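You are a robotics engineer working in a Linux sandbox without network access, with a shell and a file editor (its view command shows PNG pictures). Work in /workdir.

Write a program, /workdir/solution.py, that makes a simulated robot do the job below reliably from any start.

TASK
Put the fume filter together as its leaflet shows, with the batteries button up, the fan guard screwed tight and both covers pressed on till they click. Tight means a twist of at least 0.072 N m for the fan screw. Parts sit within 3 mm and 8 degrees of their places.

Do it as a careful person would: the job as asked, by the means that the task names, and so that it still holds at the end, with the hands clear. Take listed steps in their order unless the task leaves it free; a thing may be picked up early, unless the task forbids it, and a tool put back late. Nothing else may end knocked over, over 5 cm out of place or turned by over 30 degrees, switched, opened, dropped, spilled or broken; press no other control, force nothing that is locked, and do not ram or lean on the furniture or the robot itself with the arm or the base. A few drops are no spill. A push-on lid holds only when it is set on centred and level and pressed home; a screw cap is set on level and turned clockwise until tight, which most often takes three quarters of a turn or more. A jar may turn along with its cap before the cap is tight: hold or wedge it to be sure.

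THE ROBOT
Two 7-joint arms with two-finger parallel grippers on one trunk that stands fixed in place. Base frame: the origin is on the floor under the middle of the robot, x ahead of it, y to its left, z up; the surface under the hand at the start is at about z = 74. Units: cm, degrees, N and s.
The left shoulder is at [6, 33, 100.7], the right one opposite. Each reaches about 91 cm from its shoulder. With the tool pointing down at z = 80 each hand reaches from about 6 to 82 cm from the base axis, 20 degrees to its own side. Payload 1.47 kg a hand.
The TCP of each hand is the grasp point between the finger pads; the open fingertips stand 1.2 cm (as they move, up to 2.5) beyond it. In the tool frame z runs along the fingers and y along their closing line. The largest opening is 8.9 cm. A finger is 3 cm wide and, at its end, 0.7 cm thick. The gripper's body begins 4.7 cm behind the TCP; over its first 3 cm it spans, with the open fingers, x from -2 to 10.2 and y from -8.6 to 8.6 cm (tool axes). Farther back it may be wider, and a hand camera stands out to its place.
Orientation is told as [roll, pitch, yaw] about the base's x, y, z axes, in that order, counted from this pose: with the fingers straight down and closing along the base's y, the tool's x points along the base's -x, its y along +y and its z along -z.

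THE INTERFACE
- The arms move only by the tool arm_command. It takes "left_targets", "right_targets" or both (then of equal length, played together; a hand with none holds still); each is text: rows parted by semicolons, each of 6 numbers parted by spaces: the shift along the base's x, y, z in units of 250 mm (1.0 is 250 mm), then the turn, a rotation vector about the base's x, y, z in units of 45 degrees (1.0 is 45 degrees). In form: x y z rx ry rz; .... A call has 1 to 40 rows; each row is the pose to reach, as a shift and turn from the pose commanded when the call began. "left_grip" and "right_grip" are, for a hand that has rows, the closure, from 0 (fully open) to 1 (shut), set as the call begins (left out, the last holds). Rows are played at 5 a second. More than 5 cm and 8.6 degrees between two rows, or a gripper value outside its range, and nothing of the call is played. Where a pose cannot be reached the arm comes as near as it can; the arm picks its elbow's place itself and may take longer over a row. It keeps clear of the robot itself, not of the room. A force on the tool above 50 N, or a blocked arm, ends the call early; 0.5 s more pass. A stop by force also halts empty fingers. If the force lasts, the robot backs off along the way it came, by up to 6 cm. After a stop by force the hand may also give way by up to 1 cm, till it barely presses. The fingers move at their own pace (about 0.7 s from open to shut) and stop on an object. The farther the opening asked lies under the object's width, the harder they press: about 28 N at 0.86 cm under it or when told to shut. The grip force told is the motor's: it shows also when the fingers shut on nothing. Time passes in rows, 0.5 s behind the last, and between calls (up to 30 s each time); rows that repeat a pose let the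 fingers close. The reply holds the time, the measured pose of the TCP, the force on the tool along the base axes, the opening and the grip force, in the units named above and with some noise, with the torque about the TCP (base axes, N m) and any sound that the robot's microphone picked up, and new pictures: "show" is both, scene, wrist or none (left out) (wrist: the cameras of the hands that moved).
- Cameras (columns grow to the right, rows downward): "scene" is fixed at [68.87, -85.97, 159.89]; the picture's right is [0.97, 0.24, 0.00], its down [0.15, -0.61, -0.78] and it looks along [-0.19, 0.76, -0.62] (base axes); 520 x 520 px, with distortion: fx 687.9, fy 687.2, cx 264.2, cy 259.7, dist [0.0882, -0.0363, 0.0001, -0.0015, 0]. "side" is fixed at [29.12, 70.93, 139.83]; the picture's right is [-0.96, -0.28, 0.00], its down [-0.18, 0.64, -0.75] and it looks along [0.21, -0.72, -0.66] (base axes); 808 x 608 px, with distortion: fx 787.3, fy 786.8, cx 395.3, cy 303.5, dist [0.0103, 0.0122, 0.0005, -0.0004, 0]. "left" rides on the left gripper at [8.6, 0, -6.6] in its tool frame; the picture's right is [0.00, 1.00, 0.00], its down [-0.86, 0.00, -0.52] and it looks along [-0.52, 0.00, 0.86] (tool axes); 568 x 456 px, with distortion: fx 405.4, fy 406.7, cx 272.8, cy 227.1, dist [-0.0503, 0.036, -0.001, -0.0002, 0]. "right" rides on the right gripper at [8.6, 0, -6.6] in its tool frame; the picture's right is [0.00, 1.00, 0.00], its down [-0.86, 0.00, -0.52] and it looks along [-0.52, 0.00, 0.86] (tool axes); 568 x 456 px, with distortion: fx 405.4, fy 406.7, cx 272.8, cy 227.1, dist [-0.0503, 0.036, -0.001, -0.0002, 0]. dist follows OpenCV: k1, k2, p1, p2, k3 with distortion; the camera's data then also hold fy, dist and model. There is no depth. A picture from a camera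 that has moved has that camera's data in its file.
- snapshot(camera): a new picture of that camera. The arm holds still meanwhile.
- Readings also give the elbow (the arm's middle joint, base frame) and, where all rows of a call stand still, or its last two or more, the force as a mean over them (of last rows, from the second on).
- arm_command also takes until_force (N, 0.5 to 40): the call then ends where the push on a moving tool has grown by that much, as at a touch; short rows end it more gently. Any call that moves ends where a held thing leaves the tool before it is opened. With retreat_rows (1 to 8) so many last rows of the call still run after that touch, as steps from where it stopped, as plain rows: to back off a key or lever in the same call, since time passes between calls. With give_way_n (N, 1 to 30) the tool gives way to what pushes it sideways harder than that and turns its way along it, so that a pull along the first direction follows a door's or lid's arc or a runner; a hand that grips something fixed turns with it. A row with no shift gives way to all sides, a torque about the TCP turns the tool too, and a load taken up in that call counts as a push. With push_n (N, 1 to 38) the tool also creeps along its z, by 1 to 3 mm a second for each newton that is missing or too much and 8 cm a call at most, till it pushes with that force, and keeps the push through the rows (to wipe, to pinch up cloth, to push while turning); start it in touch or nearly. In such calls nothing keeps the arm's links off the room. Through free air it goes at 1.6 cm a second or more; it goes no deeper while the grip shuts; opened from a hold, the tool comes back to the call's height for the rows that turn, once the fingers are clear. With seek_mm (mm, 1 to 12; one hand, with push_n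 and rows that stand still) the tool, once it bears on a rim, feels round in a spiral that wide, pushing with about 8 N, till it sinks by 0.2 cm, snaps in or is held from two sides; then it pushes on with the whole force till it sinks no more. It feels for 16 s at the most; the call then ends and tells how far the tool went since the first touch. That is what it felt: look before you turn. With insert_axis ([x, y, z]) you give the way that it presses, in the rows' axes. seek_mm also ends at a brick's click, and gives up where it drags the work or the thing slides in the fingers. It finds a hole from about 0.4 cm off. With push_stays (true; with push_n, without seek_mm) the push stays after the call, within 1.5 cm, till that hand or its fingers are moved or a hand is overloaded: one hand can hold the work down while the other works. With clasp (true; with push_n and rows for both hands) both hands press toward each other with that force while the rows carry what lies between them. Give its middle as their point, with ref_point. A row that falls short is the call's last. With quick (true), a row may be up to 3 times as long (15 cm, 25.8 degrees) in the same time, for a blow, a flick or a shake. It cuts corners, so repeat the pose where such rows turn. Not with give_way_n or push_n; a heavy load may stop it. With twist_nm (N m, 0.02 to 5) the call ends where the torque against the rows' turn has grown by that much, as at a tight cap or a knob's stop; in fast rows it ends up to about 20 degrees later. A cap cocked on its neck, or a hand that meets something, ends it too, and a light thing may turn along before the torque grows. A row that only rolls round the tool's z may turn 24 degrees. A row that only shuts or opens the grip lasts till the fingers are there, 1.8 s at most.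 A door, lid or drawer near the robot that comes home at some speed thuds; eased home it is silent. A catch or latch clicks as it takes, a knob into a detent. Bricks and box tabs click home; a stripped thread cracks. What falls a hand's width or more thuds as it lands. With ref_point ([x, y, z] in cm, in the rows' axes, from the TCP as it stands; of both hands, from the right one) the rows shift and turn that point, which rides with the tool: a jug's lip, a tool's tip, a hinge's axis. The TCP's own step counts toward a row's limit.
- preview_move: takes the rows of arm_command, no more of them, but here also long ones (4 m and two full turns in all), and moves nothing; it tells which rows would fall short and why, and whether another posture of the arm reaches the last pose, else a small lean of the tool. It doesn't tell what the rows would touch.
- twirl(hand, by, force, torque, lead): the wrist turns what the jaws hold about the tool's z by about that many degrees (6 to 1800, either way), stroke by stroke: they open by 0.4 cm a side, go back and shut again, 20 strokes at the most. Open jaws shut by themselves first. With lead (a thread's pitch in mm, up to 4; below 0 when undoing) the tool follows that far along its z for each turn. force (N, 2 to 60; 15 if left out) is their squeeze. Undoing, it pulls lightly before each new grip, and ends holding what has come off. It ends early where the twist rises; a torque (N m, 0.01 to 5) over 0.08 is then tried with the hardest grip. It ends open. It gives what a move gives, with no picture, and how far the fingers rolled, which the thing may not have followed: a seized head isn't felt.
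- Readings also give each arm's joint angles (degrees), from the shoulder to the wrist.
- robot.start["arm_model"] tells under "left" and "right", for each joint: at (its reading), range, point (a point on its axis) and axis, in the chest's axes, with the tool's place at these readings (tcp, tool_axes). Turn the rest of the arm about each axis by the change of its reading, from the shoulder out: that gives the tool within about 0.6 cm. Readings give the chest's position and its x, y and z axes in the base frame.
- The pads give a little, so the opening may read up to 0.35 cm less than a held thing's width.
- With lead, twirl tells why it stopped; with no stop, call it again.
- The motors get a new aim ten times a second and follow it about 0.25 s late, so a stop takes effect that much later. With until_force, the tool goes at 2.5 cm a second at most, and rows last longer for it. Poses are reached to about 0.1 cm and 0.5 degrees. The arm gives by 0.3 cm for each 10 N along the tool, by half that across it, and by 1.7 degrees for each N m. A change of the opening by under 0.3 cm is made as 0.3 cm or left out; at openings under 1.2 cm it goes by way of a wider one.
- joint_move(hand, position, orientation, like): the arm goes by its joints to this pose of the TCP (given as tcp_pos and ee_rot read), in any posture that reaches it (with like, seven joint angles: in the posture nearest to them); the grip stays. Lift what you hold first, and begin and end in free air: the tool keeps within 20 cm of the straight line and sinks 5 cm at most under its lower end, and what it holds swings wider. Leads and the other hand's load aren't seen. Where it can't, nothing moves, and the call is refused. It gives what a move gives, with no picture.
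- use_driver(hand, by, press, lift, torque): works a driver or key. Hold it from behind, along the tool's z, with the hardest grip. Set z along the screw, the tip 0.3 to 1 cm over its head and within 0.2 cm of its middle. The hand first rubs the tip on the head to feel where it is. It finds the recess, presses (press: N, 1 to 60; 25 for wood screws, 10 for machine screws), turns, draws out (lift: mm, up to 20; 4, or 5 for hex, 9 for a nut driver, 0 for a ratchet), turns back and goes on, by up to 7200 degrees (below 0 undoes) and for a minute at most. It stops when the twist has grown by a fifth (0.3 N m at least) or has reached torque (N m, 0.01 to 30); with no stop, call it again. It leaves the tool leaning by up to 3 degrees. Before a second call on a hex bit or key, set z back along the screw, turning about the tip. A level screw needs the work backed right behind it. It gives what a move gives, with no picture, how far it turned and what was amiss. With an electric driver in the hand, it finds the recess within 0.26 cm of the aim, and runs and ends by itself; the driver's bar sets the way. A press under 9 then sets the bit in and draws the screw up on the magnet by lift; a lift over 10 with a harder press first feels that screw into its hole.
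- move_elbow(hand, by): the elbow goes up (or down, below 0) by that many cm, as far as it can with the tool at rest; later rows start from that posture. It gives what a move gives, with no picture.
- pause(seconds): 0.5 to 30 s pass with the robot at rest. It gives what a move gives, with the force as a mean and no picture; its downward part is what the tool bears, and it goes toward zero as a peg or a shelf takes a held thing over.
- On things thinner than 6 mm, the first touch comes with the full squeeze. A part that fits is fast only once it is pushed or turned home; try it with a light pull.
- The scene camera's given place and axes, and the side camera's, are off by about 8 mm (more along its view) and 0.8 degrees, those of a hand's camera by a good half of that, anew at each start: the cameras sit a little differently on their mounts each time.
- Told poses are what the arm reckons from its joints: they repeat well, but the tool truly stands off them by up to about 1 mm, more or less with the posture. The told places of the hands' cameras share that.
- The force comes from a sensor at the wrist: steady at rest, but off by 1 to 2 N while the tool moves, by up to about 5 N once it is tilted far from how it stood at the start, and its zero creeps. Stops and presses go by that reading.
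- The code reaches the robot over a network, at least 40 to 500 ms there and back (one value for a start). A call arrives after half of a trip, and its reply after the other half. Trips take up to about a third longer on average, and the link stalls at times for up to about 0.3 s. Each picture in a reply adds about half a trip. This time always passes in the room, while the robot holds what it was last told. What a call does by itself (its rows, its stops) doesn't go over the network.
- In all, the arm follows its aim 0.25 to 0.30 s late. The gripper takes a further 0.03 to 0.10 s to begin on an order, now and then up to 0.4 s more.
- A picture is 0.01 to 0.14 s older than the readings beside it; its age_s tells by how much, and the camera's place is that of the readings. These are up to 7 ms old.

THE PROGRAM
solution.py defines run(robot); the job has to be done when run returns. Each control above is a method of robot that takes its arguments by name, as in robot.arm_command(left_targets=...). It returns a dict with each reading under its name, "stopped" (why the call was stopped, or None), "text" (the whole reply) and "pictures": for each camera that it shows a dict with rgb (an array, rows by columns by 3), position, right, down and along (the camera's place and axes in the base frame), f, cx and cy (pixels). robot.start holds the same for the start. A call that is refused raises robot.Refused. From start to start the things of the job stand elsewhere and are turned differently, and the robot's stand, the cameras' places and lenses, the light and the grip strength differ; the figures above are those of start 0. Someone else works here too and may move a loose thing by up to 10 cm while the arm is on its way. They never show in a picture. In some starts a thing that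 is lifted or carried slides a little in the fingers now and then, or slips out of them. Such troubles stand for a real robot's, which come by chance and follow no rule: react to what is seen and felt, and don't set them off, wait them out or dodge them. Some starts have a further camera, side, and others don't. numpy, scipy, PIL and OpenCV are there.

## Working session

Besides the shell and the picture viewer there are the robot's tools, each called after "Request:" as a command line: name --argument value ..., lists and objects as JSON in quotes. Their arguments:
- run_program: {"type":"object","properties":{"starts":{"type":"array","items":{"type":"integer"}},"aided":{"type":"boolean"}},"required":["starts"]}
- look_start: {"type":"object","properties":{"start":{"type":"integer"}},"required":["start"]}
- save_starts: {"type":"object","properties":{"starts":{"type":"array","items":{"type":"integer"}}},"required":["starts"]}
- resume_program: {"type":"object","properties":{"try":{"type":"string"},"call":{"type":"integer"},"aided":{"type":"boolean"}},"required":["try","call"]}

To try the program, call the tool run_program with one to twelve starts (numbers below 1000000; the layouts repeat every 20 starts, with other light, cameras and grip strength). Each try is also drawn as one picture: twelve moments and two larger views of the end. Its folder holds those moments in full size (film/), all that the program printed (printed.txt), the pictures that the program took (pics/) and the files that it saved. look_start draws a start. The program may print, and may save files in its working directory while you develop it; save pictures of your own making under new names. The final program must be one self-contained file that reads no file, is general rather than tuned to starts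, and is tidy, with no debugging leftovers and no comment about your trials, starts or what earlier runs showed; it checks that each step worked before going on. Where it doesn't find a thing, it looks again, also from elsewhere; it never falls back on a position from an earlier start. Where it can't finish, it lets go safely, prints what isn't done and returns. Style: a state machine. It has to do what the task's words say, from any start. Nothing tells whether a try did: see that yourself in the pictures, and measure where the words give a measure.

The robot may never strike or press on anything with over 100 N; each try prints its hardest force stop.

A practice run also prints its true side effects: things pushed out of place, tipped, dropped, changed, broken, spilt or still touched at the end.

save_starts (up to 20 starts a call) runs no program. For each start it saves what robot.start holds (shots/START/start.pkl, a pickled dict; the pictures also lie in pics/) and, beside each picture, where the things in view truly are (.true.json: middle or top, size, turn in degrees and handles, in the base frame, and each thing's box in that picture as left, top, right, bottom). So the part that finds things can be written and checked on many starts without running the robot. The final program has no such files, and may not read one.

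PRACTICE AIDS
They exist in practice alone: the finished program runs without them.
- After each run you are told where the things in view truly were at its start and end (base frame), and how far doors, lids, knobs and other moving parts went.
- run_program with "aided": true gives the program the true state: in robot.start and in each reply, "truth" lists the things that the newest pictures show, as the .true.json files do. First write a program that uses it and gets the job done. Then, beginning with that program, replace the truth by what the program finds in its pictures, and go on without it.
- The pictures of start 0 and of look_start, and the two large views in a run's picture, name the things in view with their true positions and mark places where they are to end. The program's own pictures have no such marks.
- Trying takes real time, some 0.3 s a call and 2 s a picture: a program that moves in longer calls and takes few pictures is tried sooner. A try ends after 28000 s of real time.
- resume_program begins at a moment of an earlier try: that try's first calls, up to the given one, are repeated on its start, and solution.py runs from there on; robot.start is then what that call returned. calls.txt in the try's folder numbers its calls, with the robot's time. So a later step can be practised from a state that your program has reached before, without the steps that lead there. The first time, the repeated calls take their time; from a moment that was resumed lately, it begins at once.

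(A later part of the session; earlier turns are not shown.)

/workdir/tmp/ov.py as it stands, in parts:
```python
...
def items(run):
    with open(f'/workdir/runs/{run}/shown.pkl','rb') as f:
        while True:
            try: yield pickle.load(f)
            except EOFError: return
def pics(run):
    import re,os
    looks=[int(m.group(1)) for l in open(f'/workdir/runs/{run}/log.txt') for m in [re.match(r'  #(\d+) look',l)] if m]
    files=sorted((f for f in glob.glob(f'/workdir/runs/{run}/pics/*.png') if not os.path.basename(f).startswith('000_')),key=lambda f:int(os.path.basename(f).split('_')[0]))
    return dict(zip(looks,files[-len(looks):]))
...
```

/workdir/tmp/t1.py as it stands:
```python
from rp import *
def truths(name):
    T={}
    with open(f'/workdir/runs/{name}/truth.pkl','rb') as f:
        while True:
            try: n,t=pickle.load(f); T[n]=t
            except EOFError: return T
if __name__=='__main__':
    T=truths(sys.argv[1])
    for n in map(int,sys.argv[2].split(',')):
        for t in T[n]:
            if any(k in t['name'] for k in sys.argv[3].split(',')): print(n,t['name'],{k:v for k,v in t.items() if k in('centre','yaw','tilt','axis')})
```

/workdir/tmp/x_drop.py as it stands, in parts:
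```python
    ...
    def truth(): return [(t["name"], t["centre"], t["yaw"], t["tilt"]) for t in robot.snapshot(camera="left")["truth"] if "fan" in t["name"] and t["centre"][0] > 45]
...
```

```bash
cd /workdir/tmp; ./lg 042_start32 520 625 | cut -c1-200
```

```text
 #520 look right
housing [-0.05 0.02 0. -0. -0. -0.09] 0.57 2775
guard [-0.03 0.04 -0.05 -0.02 0. 0.36] 0.92 327
guard [ 0.03 -0.02 -0.02 -0.05 0.17 0.54] 0.97 329
guard [-0.03 0.01 -0.03 0.01 -0.11 0.45] 0.9 313
guard [-0.02 -0.05 -0.03 0.02 -0. 0.38] 0.97 329
hole 1.1
hole 1.33
hole 1.34
hole 0.9
 #521 r joint_mov n=1 p=[47.37 -7.84 89.38] r=[0.1 -0.2 -0.1] f=[-0.3 -0.3 -0.4] w=4.15
 #522 look right
 #523 r joint_mov n=1 p=[48.67 -6.61 89.35] r=[-0.1 -0.2 -89.9] f=[-0.5 -0.4 -0.5] w=4.15
 #524 look right
 #525 r joint_mov n=1 p=[48.6 -14.47 86.83] r=[0.4 49.9 -89.6] f=[-0.3 -0.4 -0.3] w=4.15
 #526 look right
 #527 r joint_mov n=1 p=[48.35 -11.1 88.14] r=[-19.7 8.1 -135.6] f=[-0.3 -0.3 -0.4] w=4.15
 #528 r joint_mov n=1 p=[48.11 -7.78 89.36] r=[-0.2 10.1 179.8] f=[-0.4 -0.4 -0.7] w=4.15
 #529 look right
housing [ 0.01 -0.01 0. 0. -0. 0.18] 0.58 2739
guard [-0.01 0.06 -0.04 -0.05 0.02 0.33] 0.95 329
guard [ 0.03 -0. -0.03 0.03 0.15 0.27] 0.97 331
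guard [-0.02 -0.01 -0.03 -0.02 -0.13 0.3 ] 0.85 314
guard [-0.03 -0.05 -0.03 0. -0. 0.29] 0.98 293
hole 0.99
hole 0.85
hole 1.17
hole 1.05
== PLAN @529 screwdriver setbacks=1 cpu=47 wall=1360
plan screwdriver right DRIVE tilt 0 w 3.3 5.1 cost 0.24 [26.52 -9.41 1.16 -0.84 0.35 11.12] [26.5 -9.5 1.15 0. 0. 11.13]
== TAKE @529 screwdriver setbacks=1 cpu=47 wall=1360
 #530 r n=1 {'grip': 0.426} p=[48.12 -7.79 89.37] r=[-0.2 10.1 179.8] f=[-0.3 -0.3 -0.5] w=5.04
 #531 r joint_mov n=1 p=[41.95 -28.74 89.3] r=[-0.4 -0.7 -169.6] f=[-0.3 -0.4 -0.4] w=5.04
 #532 look right
sight [ 0.14 -0.07 0.04 -1.3 -2.35 2.88] 0.56
 #533 r n=6 {uf: 4} p=[41.78 -28.82 83.38] r=[1.4 1.2 -166.5] f=[-0.4 -0.2 -0.4] w=5.04
 #534 look right
sight [ 0.01 0.04 0.08 0.2 0.32 -1.39] 0.47
 #535 r n=1 {uf: 4} p=[41.83 -28.75 82.8] r=[0.9 1.0 -167.8] f=[-0.2 -0.3 -0.3] w=5.04
at take [ 0.02 -0. 0.11 0.19 0.04 -0.13]
 #536 r n=1 {'grip': 1.0} p=[41.84 -28.77 82.82] r=[1.0 1.0 -167.8] f=[0.1 -0.5 0.0] w=3.17
 #537 r n=3 p=[41.8 -28.73 86.83] r=[0.9 1.0 -167.8] f=[-0.1 -0.4 -1.3] w=3.17
== DRIVE @537 screwdriver setbacks=1 cpu=47 wall=1376
 #538 r n=14 p=[53.98 -7.87 93.36] r=[0.1 0.0 -90.1] f=[-0.5 -0.4 -1.1] w=3.17
 #539 look right
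 #540 r n=3 {uf: 5} p=[54.01 -7.89 90.81] r=[0.1 0.0 -90.2] f=[-0.3 -0.4 -1.0] w=3.17
 #541 look right
hold screwdriver [ 0.08 0.02 0.01 -0.55 -0.32 0.1 ] 0.55 0.55 208
housing [-0.01 0.02 -0. -0. -0. -0.28] 0.7 540
guard [ 0.01 -0.01 -0.03 -0.02 0.13 0.65] 0.93 336
hole 1.3
driver hold [ 0.05 0.04 3.04 -0.71 0.15 90.1 ]
 #542 r n=1 {uf: 4} p=[54.04 -7.89 90.38] r=[0.1 0.0 -90.2] f=[-0.4 -0.3 -1.2] w=3.17
 #543 r n=1 {uf: 4} p=[53.91 -7.83 89.99] r=[0.1 0.0 -89.7] f=[-0.5 -0.5 -1.0] w=3.17
 #544 r n=2 {uf: 4} p=[53.99 -7.93 89.43] r=[-0.4 -0.3 -90.2] f=[-0.3 0.0 -1.1] w=3.17
 #545 r use_drive n=1 {'by': 3600 'press': 10 'lift': 4 'torque': 0.11} p=[54.21 -8.04 88.31] r=[-1.2 0.8 173.8] f=[-0.6 0.0 0.6] w=3.17 has grown {'turned': 624.0}
opped: the twist has grown tip [5.59 3.01 2.04]
 #546 r n=4 p=[54.23 -8.07 91.95] r=[-1.1 0.9 173.7] f=[-0.4 -0.6 -1.4] w=3.17
 #547 r joint_mov n=1 p=[53.98 -8.0 91.93] r=[-0.2 0.2 -90.4] f=[-0.5 -0.3 -1.1] w=3.17
 #548 r n=3 p=[48.6 -7.92 93.36] r=[-0.2 0.2 -89.9] f=[-0.3 -0.3 -1.2] w=3.17
 #549 look right
 #550 r n=3 {uf: 5} p=[48.55 -7.81 90.9] r=[0.0 -0.2 -89.9] f=[-0.4 -0.3 -1.0] w=3.17
 #551 look right
hold screwdriver [-0.04 -0.01 0.01 -0.08 -0.8 -1.01] 0.52 0.54 210
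housing [ 0.09 -0.05 -0. -0. 0. -0.05] 0.69 519
guard [ 0.01 0. -0.04 -0.02 0.17 0.53] 0.97 336
hole 1.09
driver hold [-0.01 0.02 3.06 -1.4 -0.41 89.09]
 #552 r n=1 {uf: 4} p=[48.56 -7.82 90.41] r=[0.0 -0.2 -89.9] f=[-0.4 -0.4 -1.0] w=3.17
 #553 r n=1 {uf: 4} p=[48.56 -7.84 89.96] r=[-0.2 0.2 -89.9] f=[-0.4 -0.3 -1.1] w=3.17
 #554 r n=1 {uf: 4} p=[48.38 -7.8 89.42] r=[0.0 -0.2 -90.4] f=[-0.3 -0.4 -1.2] w=3.17
 #555 r use_drive n=1 {'by': 3600 'press': 10 'lift': 4 'torque': 0.11} p=[48.56 -8.15 88.93] r=[-0.9 1.7 66.1] f=[-0.4 -0.5 -1.3] w=3.17 {'turned': 481.0}
 tip [ 5.87 -2.74 2.65]
 #556 r n=4 p=[48.56 -8.11 91.99] r=[-1.0 1.6 66.1] f=[-0.3 -0.6 -1.3] w=3.17
 #557 r joint_mov n=1 p=[48.4 -7.81 91.94] r=[0.3 -0.1 -90.3] f=[-0.4 -0.5 -1.1] w=3.17
 #558 r n=2 p=[48.49 -7.75 93.38] r=[0.2 -0.1 -89.9] f=[-0.4 -0.7 -1.2] w=3.17
 #559 look right
 #560 r n=3 {uf: 5} p=[48.48 -7.77 90.91] r=[0.2 -0.2 -89.9] f=[-0.5 -0.8 -1.0] w=3.17
 #561 look right
hold screwdriver [-0.04 0.01 0.01 -0.16 -0.84 -0.45] 0.56 0.56 206
housing [ 0.02 -0.04 -0. 0. 0. 0.24] 0.71 545
guard [ 0.01 0. -0.04 -0. 0.2 0.59] 0.97 336
hole 1.11
driver hold [-0.08 0.04 3.07 -2.18 -0.94 88.63]
 #562 r n=1 {uf: 4} p=[48.51 -7.8 90.45] r=[0.2 -0.1 -89.9] f=[-0.4 -0.5 -1.0] w=3.17
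 #563 r n=1 {uf: 4} p=[48.42 -7.83 89.86] r=[-0.1 0.3 -89.9] f=[-0.6 -0.7 -1.0] w=3.17
 #564 r n=1 {uf: 4} p=[48.52 -7.59 89.58] r=[-0.2 -0.4 -90.4] f=[-0.5 -0.6 -1.1] w=3.17
 #565 r use_drive n=1 {'by': 3600 'press': 10 'lift': 4 'torque': 0.11} p=[48.48 -8.31 88.96] r=[-0.3 2.8 65.4] f=[-0.3 -0.6 -0.9] w=3.12 {'turned': 682.0}
 tip [ 5.98 -2.91 2.67]
 #566 r n=4 p=[48.43 -8.32 92.05] r=[-0.4 2.8 65.4] f=[-0.6 -0.7 -1.0] w=3.12
 #567 r joint_mov n=1 p=[48.51 -7.55 92.03] r=[-0.2 -0.4 -90.5] f=[-0.1 -0.6 -0.9] w=3.12
 #568 r n=2 p=[48.45 -7.64 93.39] r=[0.2 -0.1 -89.9] f=[-0.2 -0.4 -0.7] w=3.12
 #569 look right
 #570 r n=3 {uf: 5} p=[48.42 -7.65 90.91] r=[0.2 -0.2 -89.9] f=[-0.2 -0.4 -0.6] w=3.12
 #571 look right
hold screwdriver [-0.06 -0.02 0. -0.02 -0.06 -2.32] 0.49 0.52 206
housing [ 0.02 -0.01 -0. 0. 0. 0.07] 0.69 549
guard [ 0.02 0.01 -0.05 -0.02 0.22 0.56] 0.97 335
hole 1.05
driver hold [-0.14 0.02 3.07 -2.24 -0.93 86.3 ]
 #572 r n=1 {uf: 4} p=[48.52 -7.74 90.38] r=[-0.1 0.3 -89.9] f=[-0.6 -0.5 -0.8] w=3.12
 #573 r n=1 {uf: 4} p=[48.39 -7.67 90.02] r=[0.2 -0.2 -89.9] f=[-0.3 -0.6 -0.9] w=3.12
 #574 r n=2 {uf: 4} p=[48.44 -7.65 89.45] r=[0.1 -0.2 -89.9] f=[-0.3 -0.6 -0.8] w=3.12
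 #575 r use_drive n=1 {'by': 3600 'press': 10 'lift': 4 'torque': 0.11} p=[48.59 -8.11 88.31] r=[-1.1 4.0 67.6] f=[-0.3 -1.2 1.1] w=3.12 has grown {'turned': 121.0}
rned: 121.0
stopped: the twist has grown tip [ 5.9 -2.73 2.02]
 #576 r n=4 p=[48.63 -8.05 92.01] r=[-1.1 3.8 67.6] f=[-0.4 -0.5 -0.9] w=3.12
 #577 r joint_mov n=1 p=[48.45 -7.76 92.0] r=[0.0 0.0 -90.4] f=[-0.2 -0.5 -0.9] w=3.12
== FIT @577 screwdriver setbacks=1 cpu=69 wall=1886
 #578 r n=15 p=[41.63 -28.94 89.22] r=[-0.7 2.0 -173.1] f=[-0.2 -0.6 -0.9] w=3.12
 #579 look right
 #580 r n=3 {uf: 5} p=[41.62 -28.82 86.7] r=[-0.7 1.9 -173.1] f=[-0.3 -0.7 -0.8] w=3.12
 #581 look right
hold screwdriver [-0.03 0. 0. 0.03 -0.12 -0.95] 0.47 0.5 204
 #582 r n=1 {uf: 4} p=[41.64 -28.83 86.49] r=[-0.7 2.0 -173.6] f=[-0.1 -0.6 -0.8] w=3.12
 #583 r n=1 {uf: 4} p=[41.52 -28.93 86.18] r=[-0.9 2.4 -173.6] f=[-0.5 -0.6 -1.0] w=3.12
 #584 r n=1 {uf: 4} p=[41.73 -28.96 85.95] r=[-1.2 1.7 -174.1] f=[-0.4 -0.5 -1.2] w=3.12
aimed [ 0.09 -0.06 3.24 0.27 0.46 0.02]
 #585 r n=10 {uf: 3} p=[41.71 -28.92 85.83] r=[-1.2 1.7 -174.1] f=[-0.3 -0.5 -0.1] w=3.12 row 6: TOUCH
 #586 r n=8 {uf: 3} p=[41.71 -28.92 85.83] r=[-1.2 1.7 -174.1] f=[-0.5 -0.5 0.3] w=3.12 row 5: TOUCH
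lowered [ 0.07 -0.02 3.12 0.27 0.46 0.02]
 #587 look right
 #588 r n=1 {'push_n': 8 'seek_mm': 5} p=[42.07 -28.42 85.79] r=[-1.3 1.8 -174.1] f=[-2.6 0.2 5.7] w=3.12 {'the right tool went since the first touch': [0.3 0.51 -0.02]}
sought [0.43 0.48 3.08 0.38 0.37 0.02]
 #589 r n=7 {uf: 3} p=[42.05 -28.42 85.8] r=[-1.1 2.0 -174.1] f=[-0.5 -0.6 -0.1] w=3.12 row 5: TOUCH
 #590 r n=7 {uf: 3} p=[42.0 -28.46 85.8] r=[-1.2 1.9 -174.2] f=[-0.2 -0.4 0.3] w=3.12 row 5: TOUCH
lowered [ 0.37 0.44 3.09 0.29 0.26 -0.08]
 #591 r n=1 p=[41.94 -28.46 86.66] r=[-1.1 1.9 -174.1] f=[-0.4 -0.5 -1.1] w=3.12
 #592 r n=6 p=[41.64 -28.87 89.18] r=[-0.7 2.1 -174.1] f=[-0.3 -0.5 -1.1] w=3.12
 #593 look right
 #594 r n=3 {uf: 5} p=[41.61 -28.89 86.66] r=[-0.7 2.1 -174.1] f=[-0.6 -0.7 -0.9] w=3.12
 #595 look right
hold screwdriver [-0.06 0. -0. 0.08 -0.1 0.69] 0.38 0.55 204
 #596 r n=1 {uf: 4} p=[41.73 -28.59 86.66] r=[-0.7 2.1 -173.7] f=[-0.3 -0.7 -1.0] w=3.12
 #597 r n=1 {uf: 4} p=[41.57 -28.3 86.46] r=[-0.7 2.1 -173.6] f=[-0.2 -0.7 -1.0] w=3.12
 #598 r n=25 {uf: 2} p=[41.62 -28.27 85.81] r=[-0.7 2.1 -173.7] f=[-0.4 -0.5 0.1] w=3.12 row 15: TOUCH
 #599 r n=14 {uf: 2} p=[41.62 -28.27 85.81] r=[-0.7 2.1 -173.7] f=[-0.3 -0.4 0.2] w=3.12 row 3: TOUCH
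gauge 0.1 [-0.08 0.01 0.1 0.07 -0.23 -0.01] 0.39
 #600 r n=2 p=[41.6 -28.27 86.69] r=[-0.7 2.1 -173.7] f=[-0.4 -0.6 -1.1] w=3.12
 #601 r n=1 {uf: 4} p=[41.61 -28.44 86.52] r=[-0.7 2.2 -173.2] f=[-0.4 -0.5 -1.0] w=3.12
 #602 r n=1 {uf: 4} p=[41.64 -28.7 86.22] r=[-1.0 2.6 -173.7] f=[-0.5 -0.5 -0.8] w=3.12
 #603 r n=1 {uf: 4} p=[41.81 -28.91 86.1] r=[-0.7 2.2 -173.6] f=[-0.6 -0.5 -0.9] w=3.12
aimed [ 0.05 -0.05 3.29 -0.04 0.26 -0.17]
 #604 r n=10 {uf: 3} p=[41.86 -28.89 85.81] r=[-0.7 2.1 -173.6] f=[-0.7 -0.6 -0.1] w=3.12 row 9: TOUCH
 #605 r n=6 {uf: 3} p=[41.82 -28.83 85.79] r=[-0.2 2.4 -173.5] f=[-0.6 -0.8 0.7] w=3.12 row 5: TOUCH
lowered [ 0.07 -0. 2.98 -0.52 0.01 -0.09]
 #606 look right
 #607 r n=1 {'push_n': 8 'seek_mm': 5} p=[41.4 -29.25 82.71] r=[-0.6 1.4 -173.4] f=[-0.7 -0.5 -0.6] w=3.12 row 1: it sank and bears again or is held from two sides {'the right tool went sinc
sought [-0.41 -0.41 -0.1 -0.24 1.05 0.03] : it sank and bears again or is held from two sides; the commanded pose is now the measured one
 #608 r n=1 {uf: 3} p=[41.4 -29.25 82.71] r=[-0.6 1.4 -173.4] f=[-0.4 -0.5 -0.1] w=3.12 row 1: TOUCH
 #609 r n=1 {uf: 3} p=[41.39 -29.25 82.71] r=[-0.6 1.4 -173.4] f=[-0.6 -0.6 0.1] w=3.12 row 1: TOUCH
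lowered [-0.42 -0.41 -0.1 -0.24 1.05 0.03]
 #610 r n=1 {'grip': 0.559} p=[41.39 -29.25 82.71] r=[-0.6 1.4 -173.4] f=[-0.4 -0.4 0.1] w=3.91
 #611 r n=3 p=[41.33 -29.28 87.74] r=[-0.6 1.5 -173.5] f=[-0.2 -0.7 0.3] w=3.91
== CHECK @611 screwdriver setbacks=1 cpu=79 wall=2045
 #612 look right
housing [0. 0. 0. 0. 0. 0.] 0.0 0
seated? [ 26.82 -9.44 1.14 2.82 3.18 102.55] 0.12
TROUBLE the part is not seen in its seat
== RECOVER @612 screwdriver setbacks=2 cpu=79 wall=2046
 #613 r n=1 {'grip': 0.0} p=[41.34 -29.27 87.7] r=[-0.6 1.4 -173.4] f=[-0.3 -0.6 0.1] w=8.83
== LOCATE @613 screwdriver setbacks=2 cpu=79 wall=2048
 #614 r joint_mov n=1 p=[41.59 -27.71 94.04] r=[0.0 0.1 -90.0] f=[-0.4 -0.5 0.1] w=8.83
 #615 look right
 #616 r joint_mov n=1 p=[41.58 -35.54 91.54] r=[-0.2 50.0 -90.4] f=[-0.6 -0.5 0.3] w=8.83
 #617 look right
 #618 r joint_mov n=1 p=[41.36 -32.18 92.82] r=[-19.0 8.8 -137.6] f=[-0.4 -0.7 0.2] w=8.83
 #619 r joint_mov n=1 p=[41.09 -28.83 94.12] r=[-0.1 10.1 180.0] f=[-0.3 -0.6 0.0] w=8.83
 #620 look right
 #621 r joint_mov n=1 p=[42.55 -29.85 94.09] r=[0.0 15.0 -44.9] f=[-0.5 -0.5 0.2] w=8.83
 #622 look right
housing [-0.72 0.13 0. 0. 0. 0.05] 0.7 44
seated? [ 26.57 -9.37 1.14 0.16 1.92 129.78] 0.2
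 #623 r joint_mov n=1 p=[41.15 -28.08 88.55] r=[0.1 0.2 -90.1] f=[-0.5 -0.6 0.1] w=8.83
 #624 look right
 #625 r joint_mov n=1 p=[41.15 -31.59 87.45] r=[-11.9 18.8 -92.3] f=[-0.6 -0.5 0.1] w=8.83
```

```bash
cd /workdir/tmp; python3 - <<'E'
from t1 import *
import glob,os
for f in sorted(glob.glob('/workdir/runs/*/truth.pkl')):
    name=f.split('/')[-2]
    try: T=truths(name)
    except Exception as e: print(name,e); continue
    n=sum(1 for k,t in T.items() if any('driver' in x['name'] for x in t))
    print(name,len(T),n,end=' | ')
T=truths('042_start32')
for k in sorted(T):
    if 520<=k<=625:
        for t in T[k]:
            if 'driver' in t['name']: print(k,{a:b for a,b in t.items() if a not in('name','box','boxes','size')})
E
```

```text
033_start30 2 2 | 034_start30 7 7 | 035_start29 382 327 | 035_start32 128 124 | 035_start37 204 184 | 035_start38 160 146 | 039_start29 5 5 | 040_start29 2 2 | 041_start29 1 1 | 042_start32 246 239 | 520 {'centre': [41.8, -28.5, 79.7], 'yaw': 79.0, 'tilt': 84, 'foot_top_z': [74.8, 84.6], 'handles': [[41.8, -28.9, 82.3]]}
522 {'centre': [41.8, -28.5, 79.7], 'yaw': 79.0, 'tilt': 84, 'foot_top_z': [74.8, 84.6], 'handles': [[41.8, -28.9, 82.3]]}
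524 {'centre': [41.8, -28.5, 79.7], 'yaw': 79.0, 'tilt': 84, 'foot_top_z': [74.8, 84.6], 'handles': [[41.8, -28.9, 82.3]]}
526 {'centre': [41.8, -28.5, 79.7], 'yaw': 79.0, 'tilt': 84, 'foot_top_z': [74.8, 84.6], 'handles': [[41.8, -28.9, 82.3]]}
529 {'centre': [41.8, -28.5, 79.7], 'yaw': 79.0, 'tilt': 84, 'foot_top_z': [74.8, 84.6], 'handles': [[41.8, -28.9, 82.3]]}
532 {'centre': [41.8, -28.5, 79.7], 'yaw': 79.0, 'tilt': 84, 'foot_top_z': [74.8, 84.6], 'handles': [[41.8, -28.9, 82.3]]}
534 {'centre': [41.8, -28.5, 79.7], 'yaw': 79.0, 'tilt': 84, 'foot_top_z': [74.8, 84.6], 'handles': [[41.8, -28.9, 82.3]]}
539 {'centre': [53.7, -7.9, 90.2], 'yaw': 165.0, 'tilt': 85, 'foot_top_z': [85.3, 95.1], 'handles': [[54.0, -8.0, 92.8]]}
541 {'centre': [53.7, -8.0, 87.7], 'yaw': 166.0, 'tilt': 84, 'foot_top_z': [82.8, 92.6], 'handles': [[54.0, -8.0, 90.3]]}
549 {'centre': [48.3, -8.0, 90.2], 'yaw': 178.0, 'tilt': 84, 'foot_top_z': [85.3, 95.2], 'handles': [[48.6, -8.1, 92.8]]}
551 {'centre': [48.2, -8.0, 87.8], 'yaw': -178.0, 'tilt': 84, 'foot_top_z': [82.9, 92.7], 'handles': [[48.6, -7.9, 90.4]]}
559 {'centre': [48.2, -7.9, 90.3], 'yaw': -169.0, 'tilt': 84, 'foot_top_z': [85.3, 95.2], 'handles': [[48.5, -7.9, 92.9]]}
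561 {'centre': [48.2, -7.9, 87.8], 'yaw': -169.0, 'tilt': 84, 'foot_top_z': [82.8, 92.8], 'handles': [[48.5, -7.9, 90.4]]}
569 {'centre': [48.1, -7.9, 90.3], 'yaw': -153.0, 'tilt': 84, 'foot_top_z': [85.3, 95.3], 'handles': [[48.5, -7.8, 92.8]]}
571 {'centre': [48.1, -8.0, 87.8], 'yaw': -153.0, 'tilt': 84, 'foot_top_z': [82.8, 92.8], 'handles': [[48.4, -7.8, 90.3]]}
579 {'centre': [41.4, -28.6, 86.1], 'yaw': 112.0, 'tilt': 83, 'foot_top_z': [81.1, 91.1], 'handles': [[41.5, -28.9, 88.7]]}
581 {'centre': [41.4, -28.5, 83.6], 'yaw': 113.0, 'tilt': 83, 'foot_top_z': [78.6, 88.6], 'handles': [[41.5, -28.9, 86.2]]}
587 {'centre': [41.5, -28.6, 82.7], 'yaw': 113.0, 'tilt': 83, 'foot_top_z': [77.7, 87.7], 'handles': [[41.6, -29.0, 85.3]]}
593 {'centre': [41.3, -28.6, 86.1], 'yaw': 125.0, 'tilt': 83, 'foot_top_z': [81.1, 91.1], 'handles': [[41.5, -28.9, 88.7]]}
595 {'centre': [41.3, -28.6, 83.6], 'yaw': 125.0, 'tilt': 83, 'foot_top_z': [78.5, 88.6], 'handles': [[41.5, -28.9, 86.1]]}
606 {'centre': [41.5, -28.5, 82.7], 'yaw': 126.0, 'tilt': 84, 'foot_top_z': [77.7, 87.7], 'handles': [[41.7, -28.8, 85.3]]}
612 {'centre': [41.0, -28.8, 78.9], 'yaw': -177.0, 'tilt': 86, 'foot_top_z': [73.9, 83.9], 'handles': [[42.5, -28.7, 81.0]]}
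615 {'centre': [41.0, -28.8, 78.9], 'yaw': -177.0, 'tilt': 86, 'foot_top_z': [73.9, 83.9], 'handles': [[42.5, -28.7, 81.0]]}
617 {'centre': [41.0, -28.8, 78.9], 'yaw': -177.0, 'tilt': 86, 'foot_top_z': [73.9, 83.9], 'handles': [[42.5, -28.7, 81.0]]}
620 {'centre': [41.0, -28.8, 78.9], 'yaw': -177.0, 'tilt': 86, 'foot_top_z': [73.9, 83.9], 'handles': [[42.5, -28.7, 81.0]]}
622 {'centre': [41.0, -28.8, 78.9], 'yaw': -177.0, 'tilt': 86, 'foot_top_z': [73.9, 83.9], 'handles': [[42.5, -28.7, 81.0]]}
624 {'centre': [41.0, -28.8, 78.9], 'yaw': -177.0, 'tilt': 86, 'foot_top_z': [73.9, 83.9], 'handles': [[42.5, -28.7, 81.0]]}
```

```bash
cd /workdir/tmp; python3 - <<'E'
import ov,cv2,numpy as np
T=[]
for run,calls in (('042_start32',(539,541,571,579,581,595)),):
    P=ov.pics(run)
    S={n:(pts,c) for n,label,pts,c,*_ in ov.items(run) if label=='hold'}
    for n in calls:
        im=cv2.imread(P[n]); a=im[130:456,200:350]; 
        a=cv2.resize(a,None,fx=2.8,fy=2.8,interpolation=cv2.INTER_CUBIC); a=(255*(a/255.)**.75).astype(np.uint8)
        if n in S:
            for q in (S[n][0]-(200,130)+.5)*2.8-.5: cv2.circle(a,tuple((q*16).astype(int)),12,(0,0,255),-1,16,4)
        cv2.putText(a,str(n),(3,14),0,.5,(0,255,255),1,16); T.append(a)
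cv2.imwrite('m.png',np.hstack([T[0],T[1],T[3],T[5]]))
E
```

```text
(no output)
```

View /workdir/tmp/m.png

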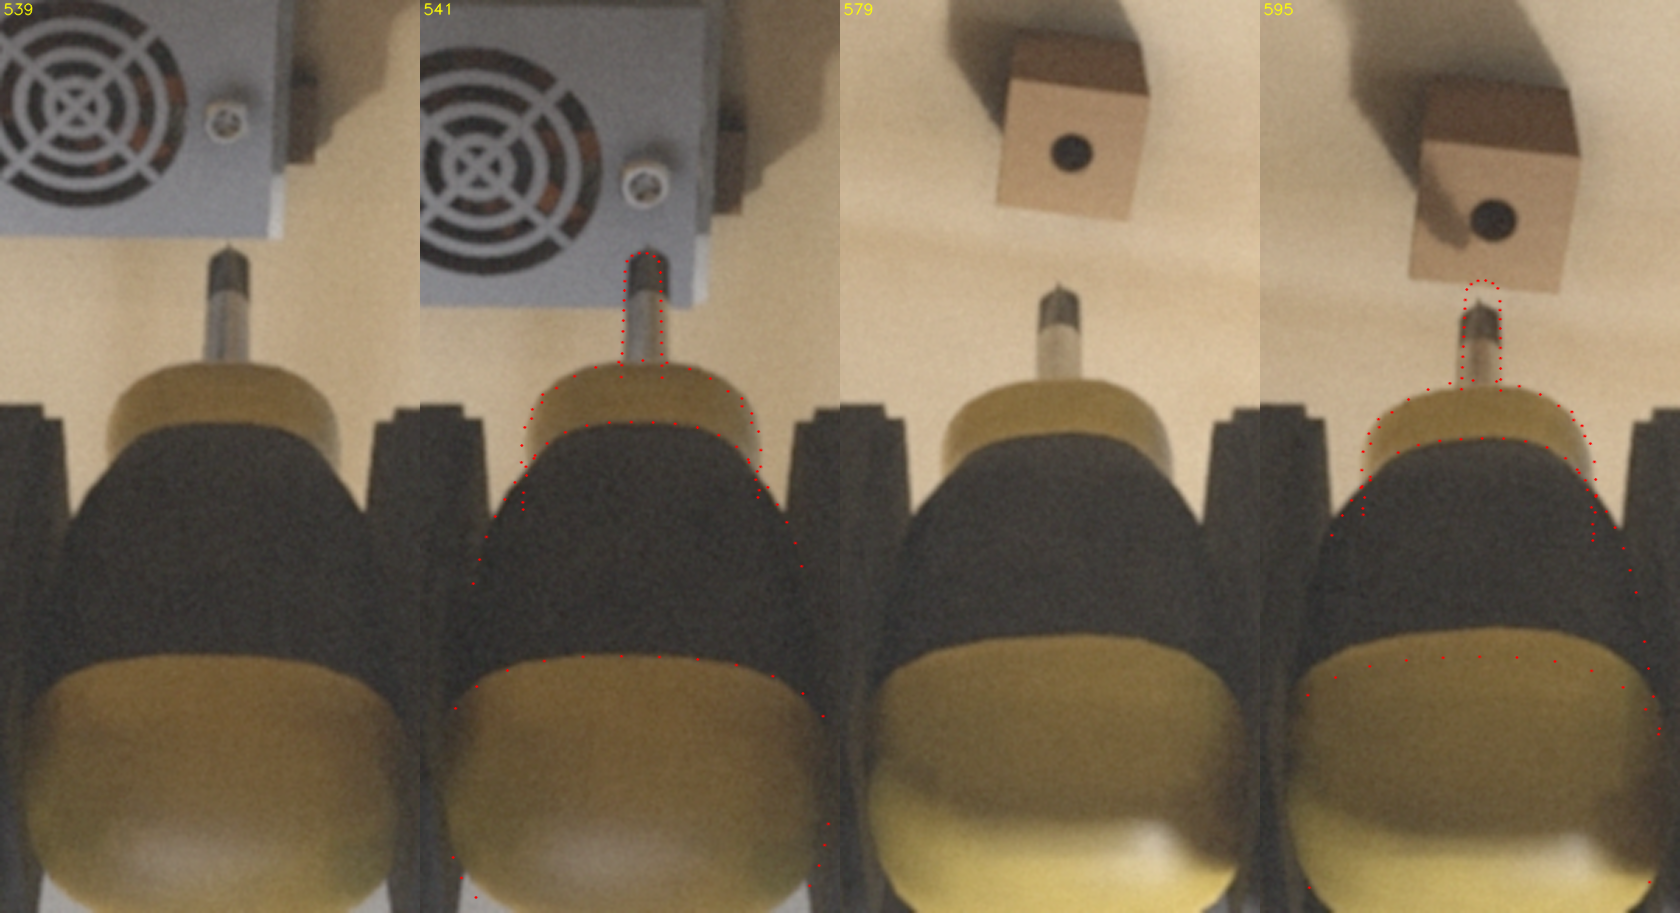

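```bash
cd /workdir/runs; for d in 0[2-4]*; do [ -f $d/log.txt ] || continue; n=$(grep -c use_drive $d/log.txt); [ $n -gt 0 ] || continue; echo "## $d"; grep -A3 -E "use_drive" $d/log.txt | grep -v -E "^--|arm_comma|joint_mov" | sed -E 's/ j=\[[^]]*\]//; s/t=[0-9.]+ //; s/use_drive n=1 \{[^}]*\}//; s/ f=\[[^]]*\]//; s/p=\[[^]]*\]//' | tr '\n' ' ' | sed 's/  #/\n#/g' | cut -c1-170; echo; done 2>/dev/null | grep -v '^$' | tail -60
```

```text
#432 r   r=[0.8, 0.2, 50.7] w=3.36  {'turned': 493.0}  tip [5.5  2.48 2.7 ] 
#433 r   r=[0.3, -0.6, 83.3] w=3.36 has grown {'turned': 775.0} rned: 775.0 stopped: the twist has grown tip [5.56 2.57 1.99] 
#443 r   r=[0.6, -0.1, 41.1] w=3.36  {'turned': 503.0}  tip [ 5.57 -2.97  2.58] 
#444 r   r=[0.2, 1.2, -179.0] w=3.36 has grown {'turned': 763.0} opped: the twist has grown tip [ 5.6  -2.68  1.99] 
## 024_start53
#406 r   r=[0.1, 1.4, 57.4] w=3.36  {'turned': 702.0}  tip [5.42 2.22 2.7 ] 
#407 r   r=[-0.1, 2.6, -138.8] w=3.36 has grown {'turned': 758.0} opped: the twist has grown tip [5.37 2.6  1.79] 
#417 r   r=[-0.2, 2.9, 58.0] w=3.36  {'turned': 1029.0}  tip [ 5.52 -2.78  2.5 ] 
#418 r   r=[-0.1, 3.4, 152.6] w=3.36 has grown {'turned': 432.0} rned: 432.0 stopped: the twist has grown tip [ 5.58 -2.6   1.94] 
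## 031_start23
#384 r   r=[-0.6, 1.1, 37.9] w=3.48  {'turned': 744.0}  tip [5.66 2.6  2.41] 
#385 r   r=[-0.6, 2.9, -156.7] w=3.48 has grown {'turned': 803.0} opped: the twist has grown tip [5.22 3.1  1.83] 
## 031_start27
#362 r   r=[-0.6, 0.3, 28.6] w=3.36  {'turned': 726.0}  tip [5.5  2.61 2.59] 
#363 r   r=[-0.7, 0.1, 97.3] w=3.36 has grown {'turned': 749.0} rned: 749.0 stopped: the twist has grown tip [5.52 2.8  2.  ] 
#373 r   r=[-0.1, 1.9, 48.9] w=3.36  {'turned': 1036.0}  tip [ 5.52 -2.73  2.45] 
#374 r   r=[-0.7, 2.8, 152.5] w=3.36 has grown {'turned': 486.0} .0]] turned: 486.0 stopped: the twist has grown tip [ 5.5  -2.52  1.89] 
## 032_start29
#432 l   r=[-0.7, 2.1, -7.9] w=3.36  {'turned': 431.0}  tip [5.21 2.24 2.51] 
#433 l   r=[-0.4, 4.8, 32.0] w=3.33 s found no recess {'turned': 503.0} opped: the bit has found no recess tip [5.3  1.25 1.41] 
#443 l   r=[0.1, 11.0, -32.0] w=3.33 reely and follows no thread {'turned': 473.0} opped: it turns freely and follows no thread tip [ 4.04 -3.56  2.83] 
#453 l   r=[-0.3, 9.6, -178.9] w=3.33 s found no recess  ped: the bit has found no recess tip [4.53 3.49 2.27] 
#463 l   r=[0.2, 9.4, -2.8] w=3.33 s left its recess {'turned': 131.0} opped: the bit has left its recess tip [ 4.07 -4.38  2.06] 
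## 032_start32
#389 r   r=[0.2, 0.8, 66.9] w=3.31 s left its recess {'turned': 969.0} opped: the bit has left its recess tip [5.85 1.99 1.92] 
## 032_start37
#564 l   r=[0.0, 2.0, -19.3] w=3.12  {'turned': 291.0}  tip [5.62 2.84 2.86] 
#565 l   r=[-0.8, 2.9, 85.9] w=3.12 has grown {'turned': 1009.0} topped: the twist has grown tip [5.66 2.84 2.24] 
#575 l   r=[-0.1, 5.9, 2.2] w=3.12  {'turned': 919.0}  tip [ 5.66 -2.83  2.92] 
#576 l   r=[-0.3, 6.7, -92.1] w=3.12 has grown {'turned': 550.0} rned: 550.0 stopped: the twist has grown tip [ 5.24 -2.52  2.22] 
## 035_start32
#378 r   r=[-0.9, 0.0, 58.7] w=3.36  {'turned': 672.0}  tip [5.61 2.64 2.65] 
#393 r   r=[-0.3, 2.6, 39.5] w=3.31 s found no recess {'turned': 483.0} opped: the bit has found no recess tip [5.54 2.57 2.  ] 
#408 r   r=[0.2, 4.3, -174.6] w=3.31 has grown {'turned': 4.0} rned: 4.0 stopped: the twist has grown tip [5.45 2.84 1.8 ] 
#418 r   r=[-0.2, 4.3, 80.3] w=3.31  {'turned': 928.0}  tip [ 5.52 -2.64  2.35] 
#428 r   r=[-0.1, 3.6, -138.7] w=3.31 has grown {'turned': 467.0} opped: the twist has grown tip [ 5.59 -2.73  1.51] 
#443 r   r=[0.5, 3.2, -154.0] w=3.31 has grown {'turned': 4.0} ped: the twist has grown tip [ 5.48 -2.58  1.79] 
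## 035_start37
#531 r   r=[-0.6, 2.6, 32.6] w=3.48  {'turned': 614.0}  tip [5.81 2.04 2.7 ] 
#541 r   r=[-0.2, 5.3, 54.0] w=3.36 has grown {'turned': 931.0} 31.0 stopped: the twist has grown tip [6.07 2.24 1.6 ] 
#606 r   r=[-0.6, 1.7, -133.5] w=3.16 has grown {'turned': 4.0} .0 stopped: the twist has grown tip [5.48 2.75 2.  ] 
#616 r   r=[-0.2, 1.4, 67.3] w=3.16  {'turned': 281.0}  tip [ 5.68 -3.05  2.8 ] 
#626 r   r=[-0.1, 2.9, 73.4] w=3.16  {'turned': 978.0}  tip [ 5.95 -2.94  2.62] 
#636 r   r=[0.4, 6.6, 42.9] w=3.08  {'turned': 676.0}  tip [ 6.52 -3.52  2.35] 
#689 r   r=[0.6, 0.7, -155.7] w=3.16 has grown {'turned': 4.0} ped: the twist has grown tip [ 5.53 -2.69  2.01] 
## 035_start38
#452 r   r=[-0.4, 1.1, 52.9] w=3.15  {'turned': 666.0}  tip [5.6  2.41 2.62] 
#462 r   r=[0.6, 3.4, -51.0] w=3.15 has grown {'turned': 722.0} rned: 722.0 stopped: the twist has grown tip [5.16 2.61 1.98] 
#472 r   r=[0.1, 5.5, 54.2] w=3.15  {'turned': 1019.0}  tip [ 5.87 -2.96  2.57] 
#482 r   r=[-0.3, 5.7, -3.0] w=3.15 s found no recess  ped: the bit has found no recess tip [ 6.   -3.34  1.86] 
#492 r   r=[-0.1, 6.0, 18.9] w=3.15 s found no recess  ped: the bit has found no recess tip [ 5.76 -3.18  2.35] 
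#502 r   r=[-0.5, 6.1, 18.8] w=3.15 s found no recess  ped: the bit has found no recess tip [ 5.79 -3.32  2.31] 
#546 r   r=[0.2, 0.6, -105.3] w=3.15 has grown {'turned': 469.0} opped: the twist has grown tip [ 5.48 -2.68  2.03] 
## 042_start32
#465 r   r=[-0.1, 0.9, 60.7] w=3.36  {'turned': 483.0}  tip [5.73 2.62 2.68] 
#480 r   r=[-0.5, 3.3, 108.1] w=3.31 s found no recess {'turned': 191.0} opped: the bit has found no recess tip [6.72 3.33 1.1 ] 
#545 r   r=[-1.2, 0.8, 173.8] w=3.17 has grown {'turned': 624.0} opped: the twist has grown tip [5.59 3.01 2.04] 
#555 r   r=[-0.9, 1.7, 66.1] w=3.17  {'turned': 481.0}  tip [ 5.87 -2.74  2.65] 
#565 r   r=[-0.3, 2.8, 65.4] w=3.12  {'turned': 682.0}  tip [ 5.98 -2.91  2.67] 
#575 r   r=[-1.1, 4.0, 67.6] w=3.12 has grown {'turned': 121.0} rned: 121.0 stopped: the twist has grown tip [ 5.9  -2.73  2.02] 
```

```bash
cd /workdir/tmp; grep -l twirl ../runs/*/calls.txt | head; ./lg 042_start32 275 500 n | grep -v -E "^(guard|housing|hole)" | cut -c1-150; cat x_rel.py | head -50
```

```text
sight [-0.13 -0.06 0. -0. -0. 1.75] 1.02
sight [ 0.07 -0.04 -0. 0. 0. 2.75] 1.15
at take [-0.07 -0.03 0.03 -0.08 -0.09 0.16]
== FIT @288 screw setbacks=0 cpu=2 wall=550
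hold screw [ 0. 0. 0.04 -0. 0. -0. ] 0.33 0.33 100
rack [ 0.04 -0.2 -0. 0. 0. -0.06] 0.81 94
aimed [ 0.01 -0.02 1.01 -0.07 0.4 0.15]
lowered [-0.05 0.02 0.8 -0.49 0.1 0.07]
peck [-0.18 -0.04 0.9 0.01 0.4 0.1 ]
lowered [-0.17 0. 0.78 0.01 0.4 0.1 ]
peck [ 0.07 0.03 0.9 0.35 -0.1 0.12]
lowered [ 0.08 -0. 0.8 0.35 -0.2 -0.08]
peck [ 0.04 -0.12 0.98 0.35 -0.2 -0.08]
lowered [-0.04 -0.17 0.79 0.35 -0.2 -0.08]
peck [ 0.15 0.15 0.87 -0.49 0. 0.27]
lowered [ 0.13 0.15 0.04 -0.4 0. 0.43]
lowered [ 0.12 0.12 -0.32 -0.4 0. 0.43]
== CHECK @324 screw setbacks=0 cpu=2 wall=645
in rack? [(([14.96 -8.66 -2.3 ]) (0.58)) (([18.39 -8.77 -2.3 ]) (-0.05))]
== PLAN @325 screw setbacks=0.5 cpu=3 wall=647
plan screw right FIT tilt 0 w 0.9 2.7 cost 1.25 [14.96 -8.66 -2.3 -0. -0. 25.25] [ 5.5 2.7 1.2 0. -0. 30. ]
== TAKE @325 screw setbacks=0.5 cpu=3 wall=647
sight [-0.06 -0.1 0. 0. 0. -2. ] 0.41
sight [-0.02 0.12 0. 0. 0. -4. ] 0.41
at take [-0.04 0.06 -0.05 0.19 -0.36 0.24]
== FIT @336 screw setbacks=0.5 cpu=4 wall=665
hold screw [ 0. -0. -0.05 -0. 0. 0. ] 0.72 0.72 92
aimed [ 0.04 0.03 2.07 0.04 0.13 -0.17]
lowered [ 0.03 -0.02 -0.04 -0.25 -0.37 -0.17]
lowered [ 0.05 -0.01 -0.05 -0.02 -0.36 -0.17]
== CHECK @349 screw setbacks=0.5 cpu=4 wall=691
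== PLAN @350 screw setbacks=0 cpu=5 wall=692
plan screw left SET_DOWN tilt 84 w 0.9 3.7 cost 3.39 [ 5.91 -20.05 -3.24 -109.05 20.45 121.18] [ 3. -12. -3.24 -120.44 0. 133.77]
== TAKE @350 screw setbacks=0 cpu=7 wall=694
sight [ 0.14 -0.06 0. -0. 0. 1.75] 0.9
sight [ -0.31 -0.19 0. 0. 0. -10.75] -0.17
at take [-0.05 0.05 0.03 0.02 0.01 -0.01]
TROUBLE the fingers missed the part
== RECOVER @363 screw setbacks=1 cpu=8 wall=719
== LOCATE @365 screw setbacks=1 cpu=8 wall=722
in rack? [(([14.72 -8.44 -2.3 ]) (0.23)) (([17.65 -8.69 -2.3 ]) (0.06))]
inspect screw (([ 10.35 -14.71 -3.24 -45.06 75.1 50.05]) (0.74))
inspect screw (([ 10.38 -14.71 -3.24 -47.56 74.05 52.83]) (0.79))
== PLAN @382 screw setbacks=1 cpu=12 wall=749
plan screw right FIT rack tilt 33 w 0.9 2.7 cost 1.88 [ 10.38 -14.71 -3.24 -47.56 74.05 52.83] [14.8 -8.5 -1.75 0. 0. 0. ]
== TAKE @382 screw setbacks=1 cpu=12 wall=749
sight [ 0.01 -0.02 0. -0. 0. 3.25] 0.71
sight [ 0.07 -0.02 -0. 0. -0. -3.25] 0.7
at take [-0.02 0.02 0.02 0.04 0.1 0.28]
== FIT @396 screw setbacks=1 cpu=12 wall=771
hold screw [-0. -0.02 0.01 -0.02 0. 0. ] 0.76 0.76 106
rack [ 0.05 0.18 -0. -0. 0. -0. ] 0.86 46
aimed [-0.08 -0.05 1.05 -0.26 0.21 -0.04]
lowered [-0.12 -0.06 0.79 -0.26 0.21 -0.04]
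peck [ 0.03 0.16 0.93 0.14 0.54 -0.06]
lowered [ 0.04 0.17 0.75 0.14 0.45 -0. ]
peck [ 0.02 -0.16 0.94 0.03 -0.22 -0.07]
lowered [ 0.03 -0.13 0.12 0.03 -0.22 0.03]
lowered [ 0.02 -0.12 -0.33 0.03 -0.22 0.03]
== CHECK @420 screw setbacks=1 cpu=12 wall=819
in rack? [(([15.1 -8.36 -2.3 ]) (0.46)) (([18.15 -8.17 -2.3 ]) (-0.0))]
== PLAN @421 screw setbacks=1.5 cpu=13 wall=820
plan screw left FIT tilt 0 w 0.9 2.7 cost 1.27 [ 15.1 -8.36 -2.3 0. -0. 142. ] [ 5.5 -2.7 1.2 0. 0. 150. ]
== TAKE @421 screw setbacks=1.5 cpu=14 wall=821
sight [-0.04 0.18 0. -0. -0. 4. ] 0.56
sight [ 0.01 -0.04 0. 0. 0. -9. ] 0.41
at take [-0.02 0.03 -0.01 -0.11 0.09 -0.15]
== FIT @432 screw setbacks=1.5 cpu=14 wall=835
hold screw [ 0. 0. 0.05 -0.01 -0. -0. ] 0.34 0.34 104
aimed [ 0.07 -0.1 2.09 -0.26 -0.07 -0.12]
lowered [ 0. -0.03 0.09 0.03 -0.36 -0.22]
lowered [ 0.02 -0.04 0.09 0.03 -0.36 -0.12]
== CHECK @446 screw setbacks=1.5 cpu=15 wall=867
== PLAN @447 screwdriver setbacks=0 cpu=15 wall=868
plan screwdriver right DRIVE tilt 0 w 3.3 5.1 cost 0.23 [26.5 -9.48 1.15 -0.07 0.21 12.43] [26.5 -9.5 1.15 0. 0. 12.43]
== TAKE @447 screwdriver setbacks=0 cpu=15 wall=868
sight [-0.04 -0.11 0.2 -1.19 -0.19 -2.33] 0.57
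sight [ 0.01 0.06 -0.08 -0.07 0.08 0.05] 0.48
at take [ 0.05 -0.04 -0.01 -0.27 -0.23 0.37]
== DRIVE @457 screwdriver setbacks=0 cpu=16 wall=882
hold screwdriver [-0.05 -0. -0. -0.2 -0.06 0.68] 0.54 0.59 214
driver hold [ -0.09 0. 3.16 -0.26 -0.31 -179.32]
 tip [5.73 2.62 2.68]
hold screwdriver [-0.19 -0. -0.46 0.11 -1.66 -0. ] 0.22 0.58 196 SLID
gauge 0.18 [-0.18 -0. 0.18 0.09 0.66 -0.02] 0.54
driver hold [ -0.47 -0.01 2.88 1.31 -0. -179.34]
opped: the bit has found no recess tip [6.72 3.33 1.1 ]
hold screwdriver [-0.36 -0. -0.64 0.11 -1.95 0.01] 0.34 0.54 198 SLID
gauge 0.02 [-0.04 -0. 0.02 0.11 -0.15 0.01] 0.57
driver hold [ -0.92 -0.01 2.24 4.6 0.31 -179.27]
hold screwdriver [ 0.01 0.01 -0.01 0.07 -0.04 0.63] 0.58 0.63 196
driver hold [ -0.91 -0.01 2.24 4.65 0.44 -178.64]
== FIT @495 screwdriver setbacks=0 cpu=37 wall=1257
hold screwdriver [ 0.01 0. -0.01 0.03 -0.02 0.21] 0.54 0.62 198

def tell(robot, arm, label):
    r = robot.snapshot(camera='right')
    out = [f"{t['name'][-5:]} {t['centre']} y{t['yaw']:.0f} t{t['tilt']}" for t in r['truth'] if any(k in t['name'] for k in ('fan', 'housing')) and t['centre'][0] > 45]
    print(label, arm.read('tcp_pos'), arm.read('force'), arm.width, arm.reading['stopped'] and arm.reading['stopped'][20:70], arm.reading.get('heard') or '', '|', '; '.join(out))
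def run(robot):
    robot = Spy(robot); CALLS[0] = RESUME[1]
    job = load_job(RESUME[0], 301, robot)
    arm = job.rig.arm; arm.reading = robot.start; arm.commanded = arm.told; arm.gripped = None
    start = arm.aim
    for k in range(4):
        arm.feel(raised(start, -0.15 * (k + 1)), 1.5, 0.06); tell(robot, arm, f'down{k}')
    low = arm.aim
    arm.set_opening(1.8); tell(robot, arm, 'open')
    arm.set_opening(0); tell(robot, arm, 'shut')
    arm.feel(raised(low, 0.6), 4, 0.2); tell(robot, arm, 'lift')
```

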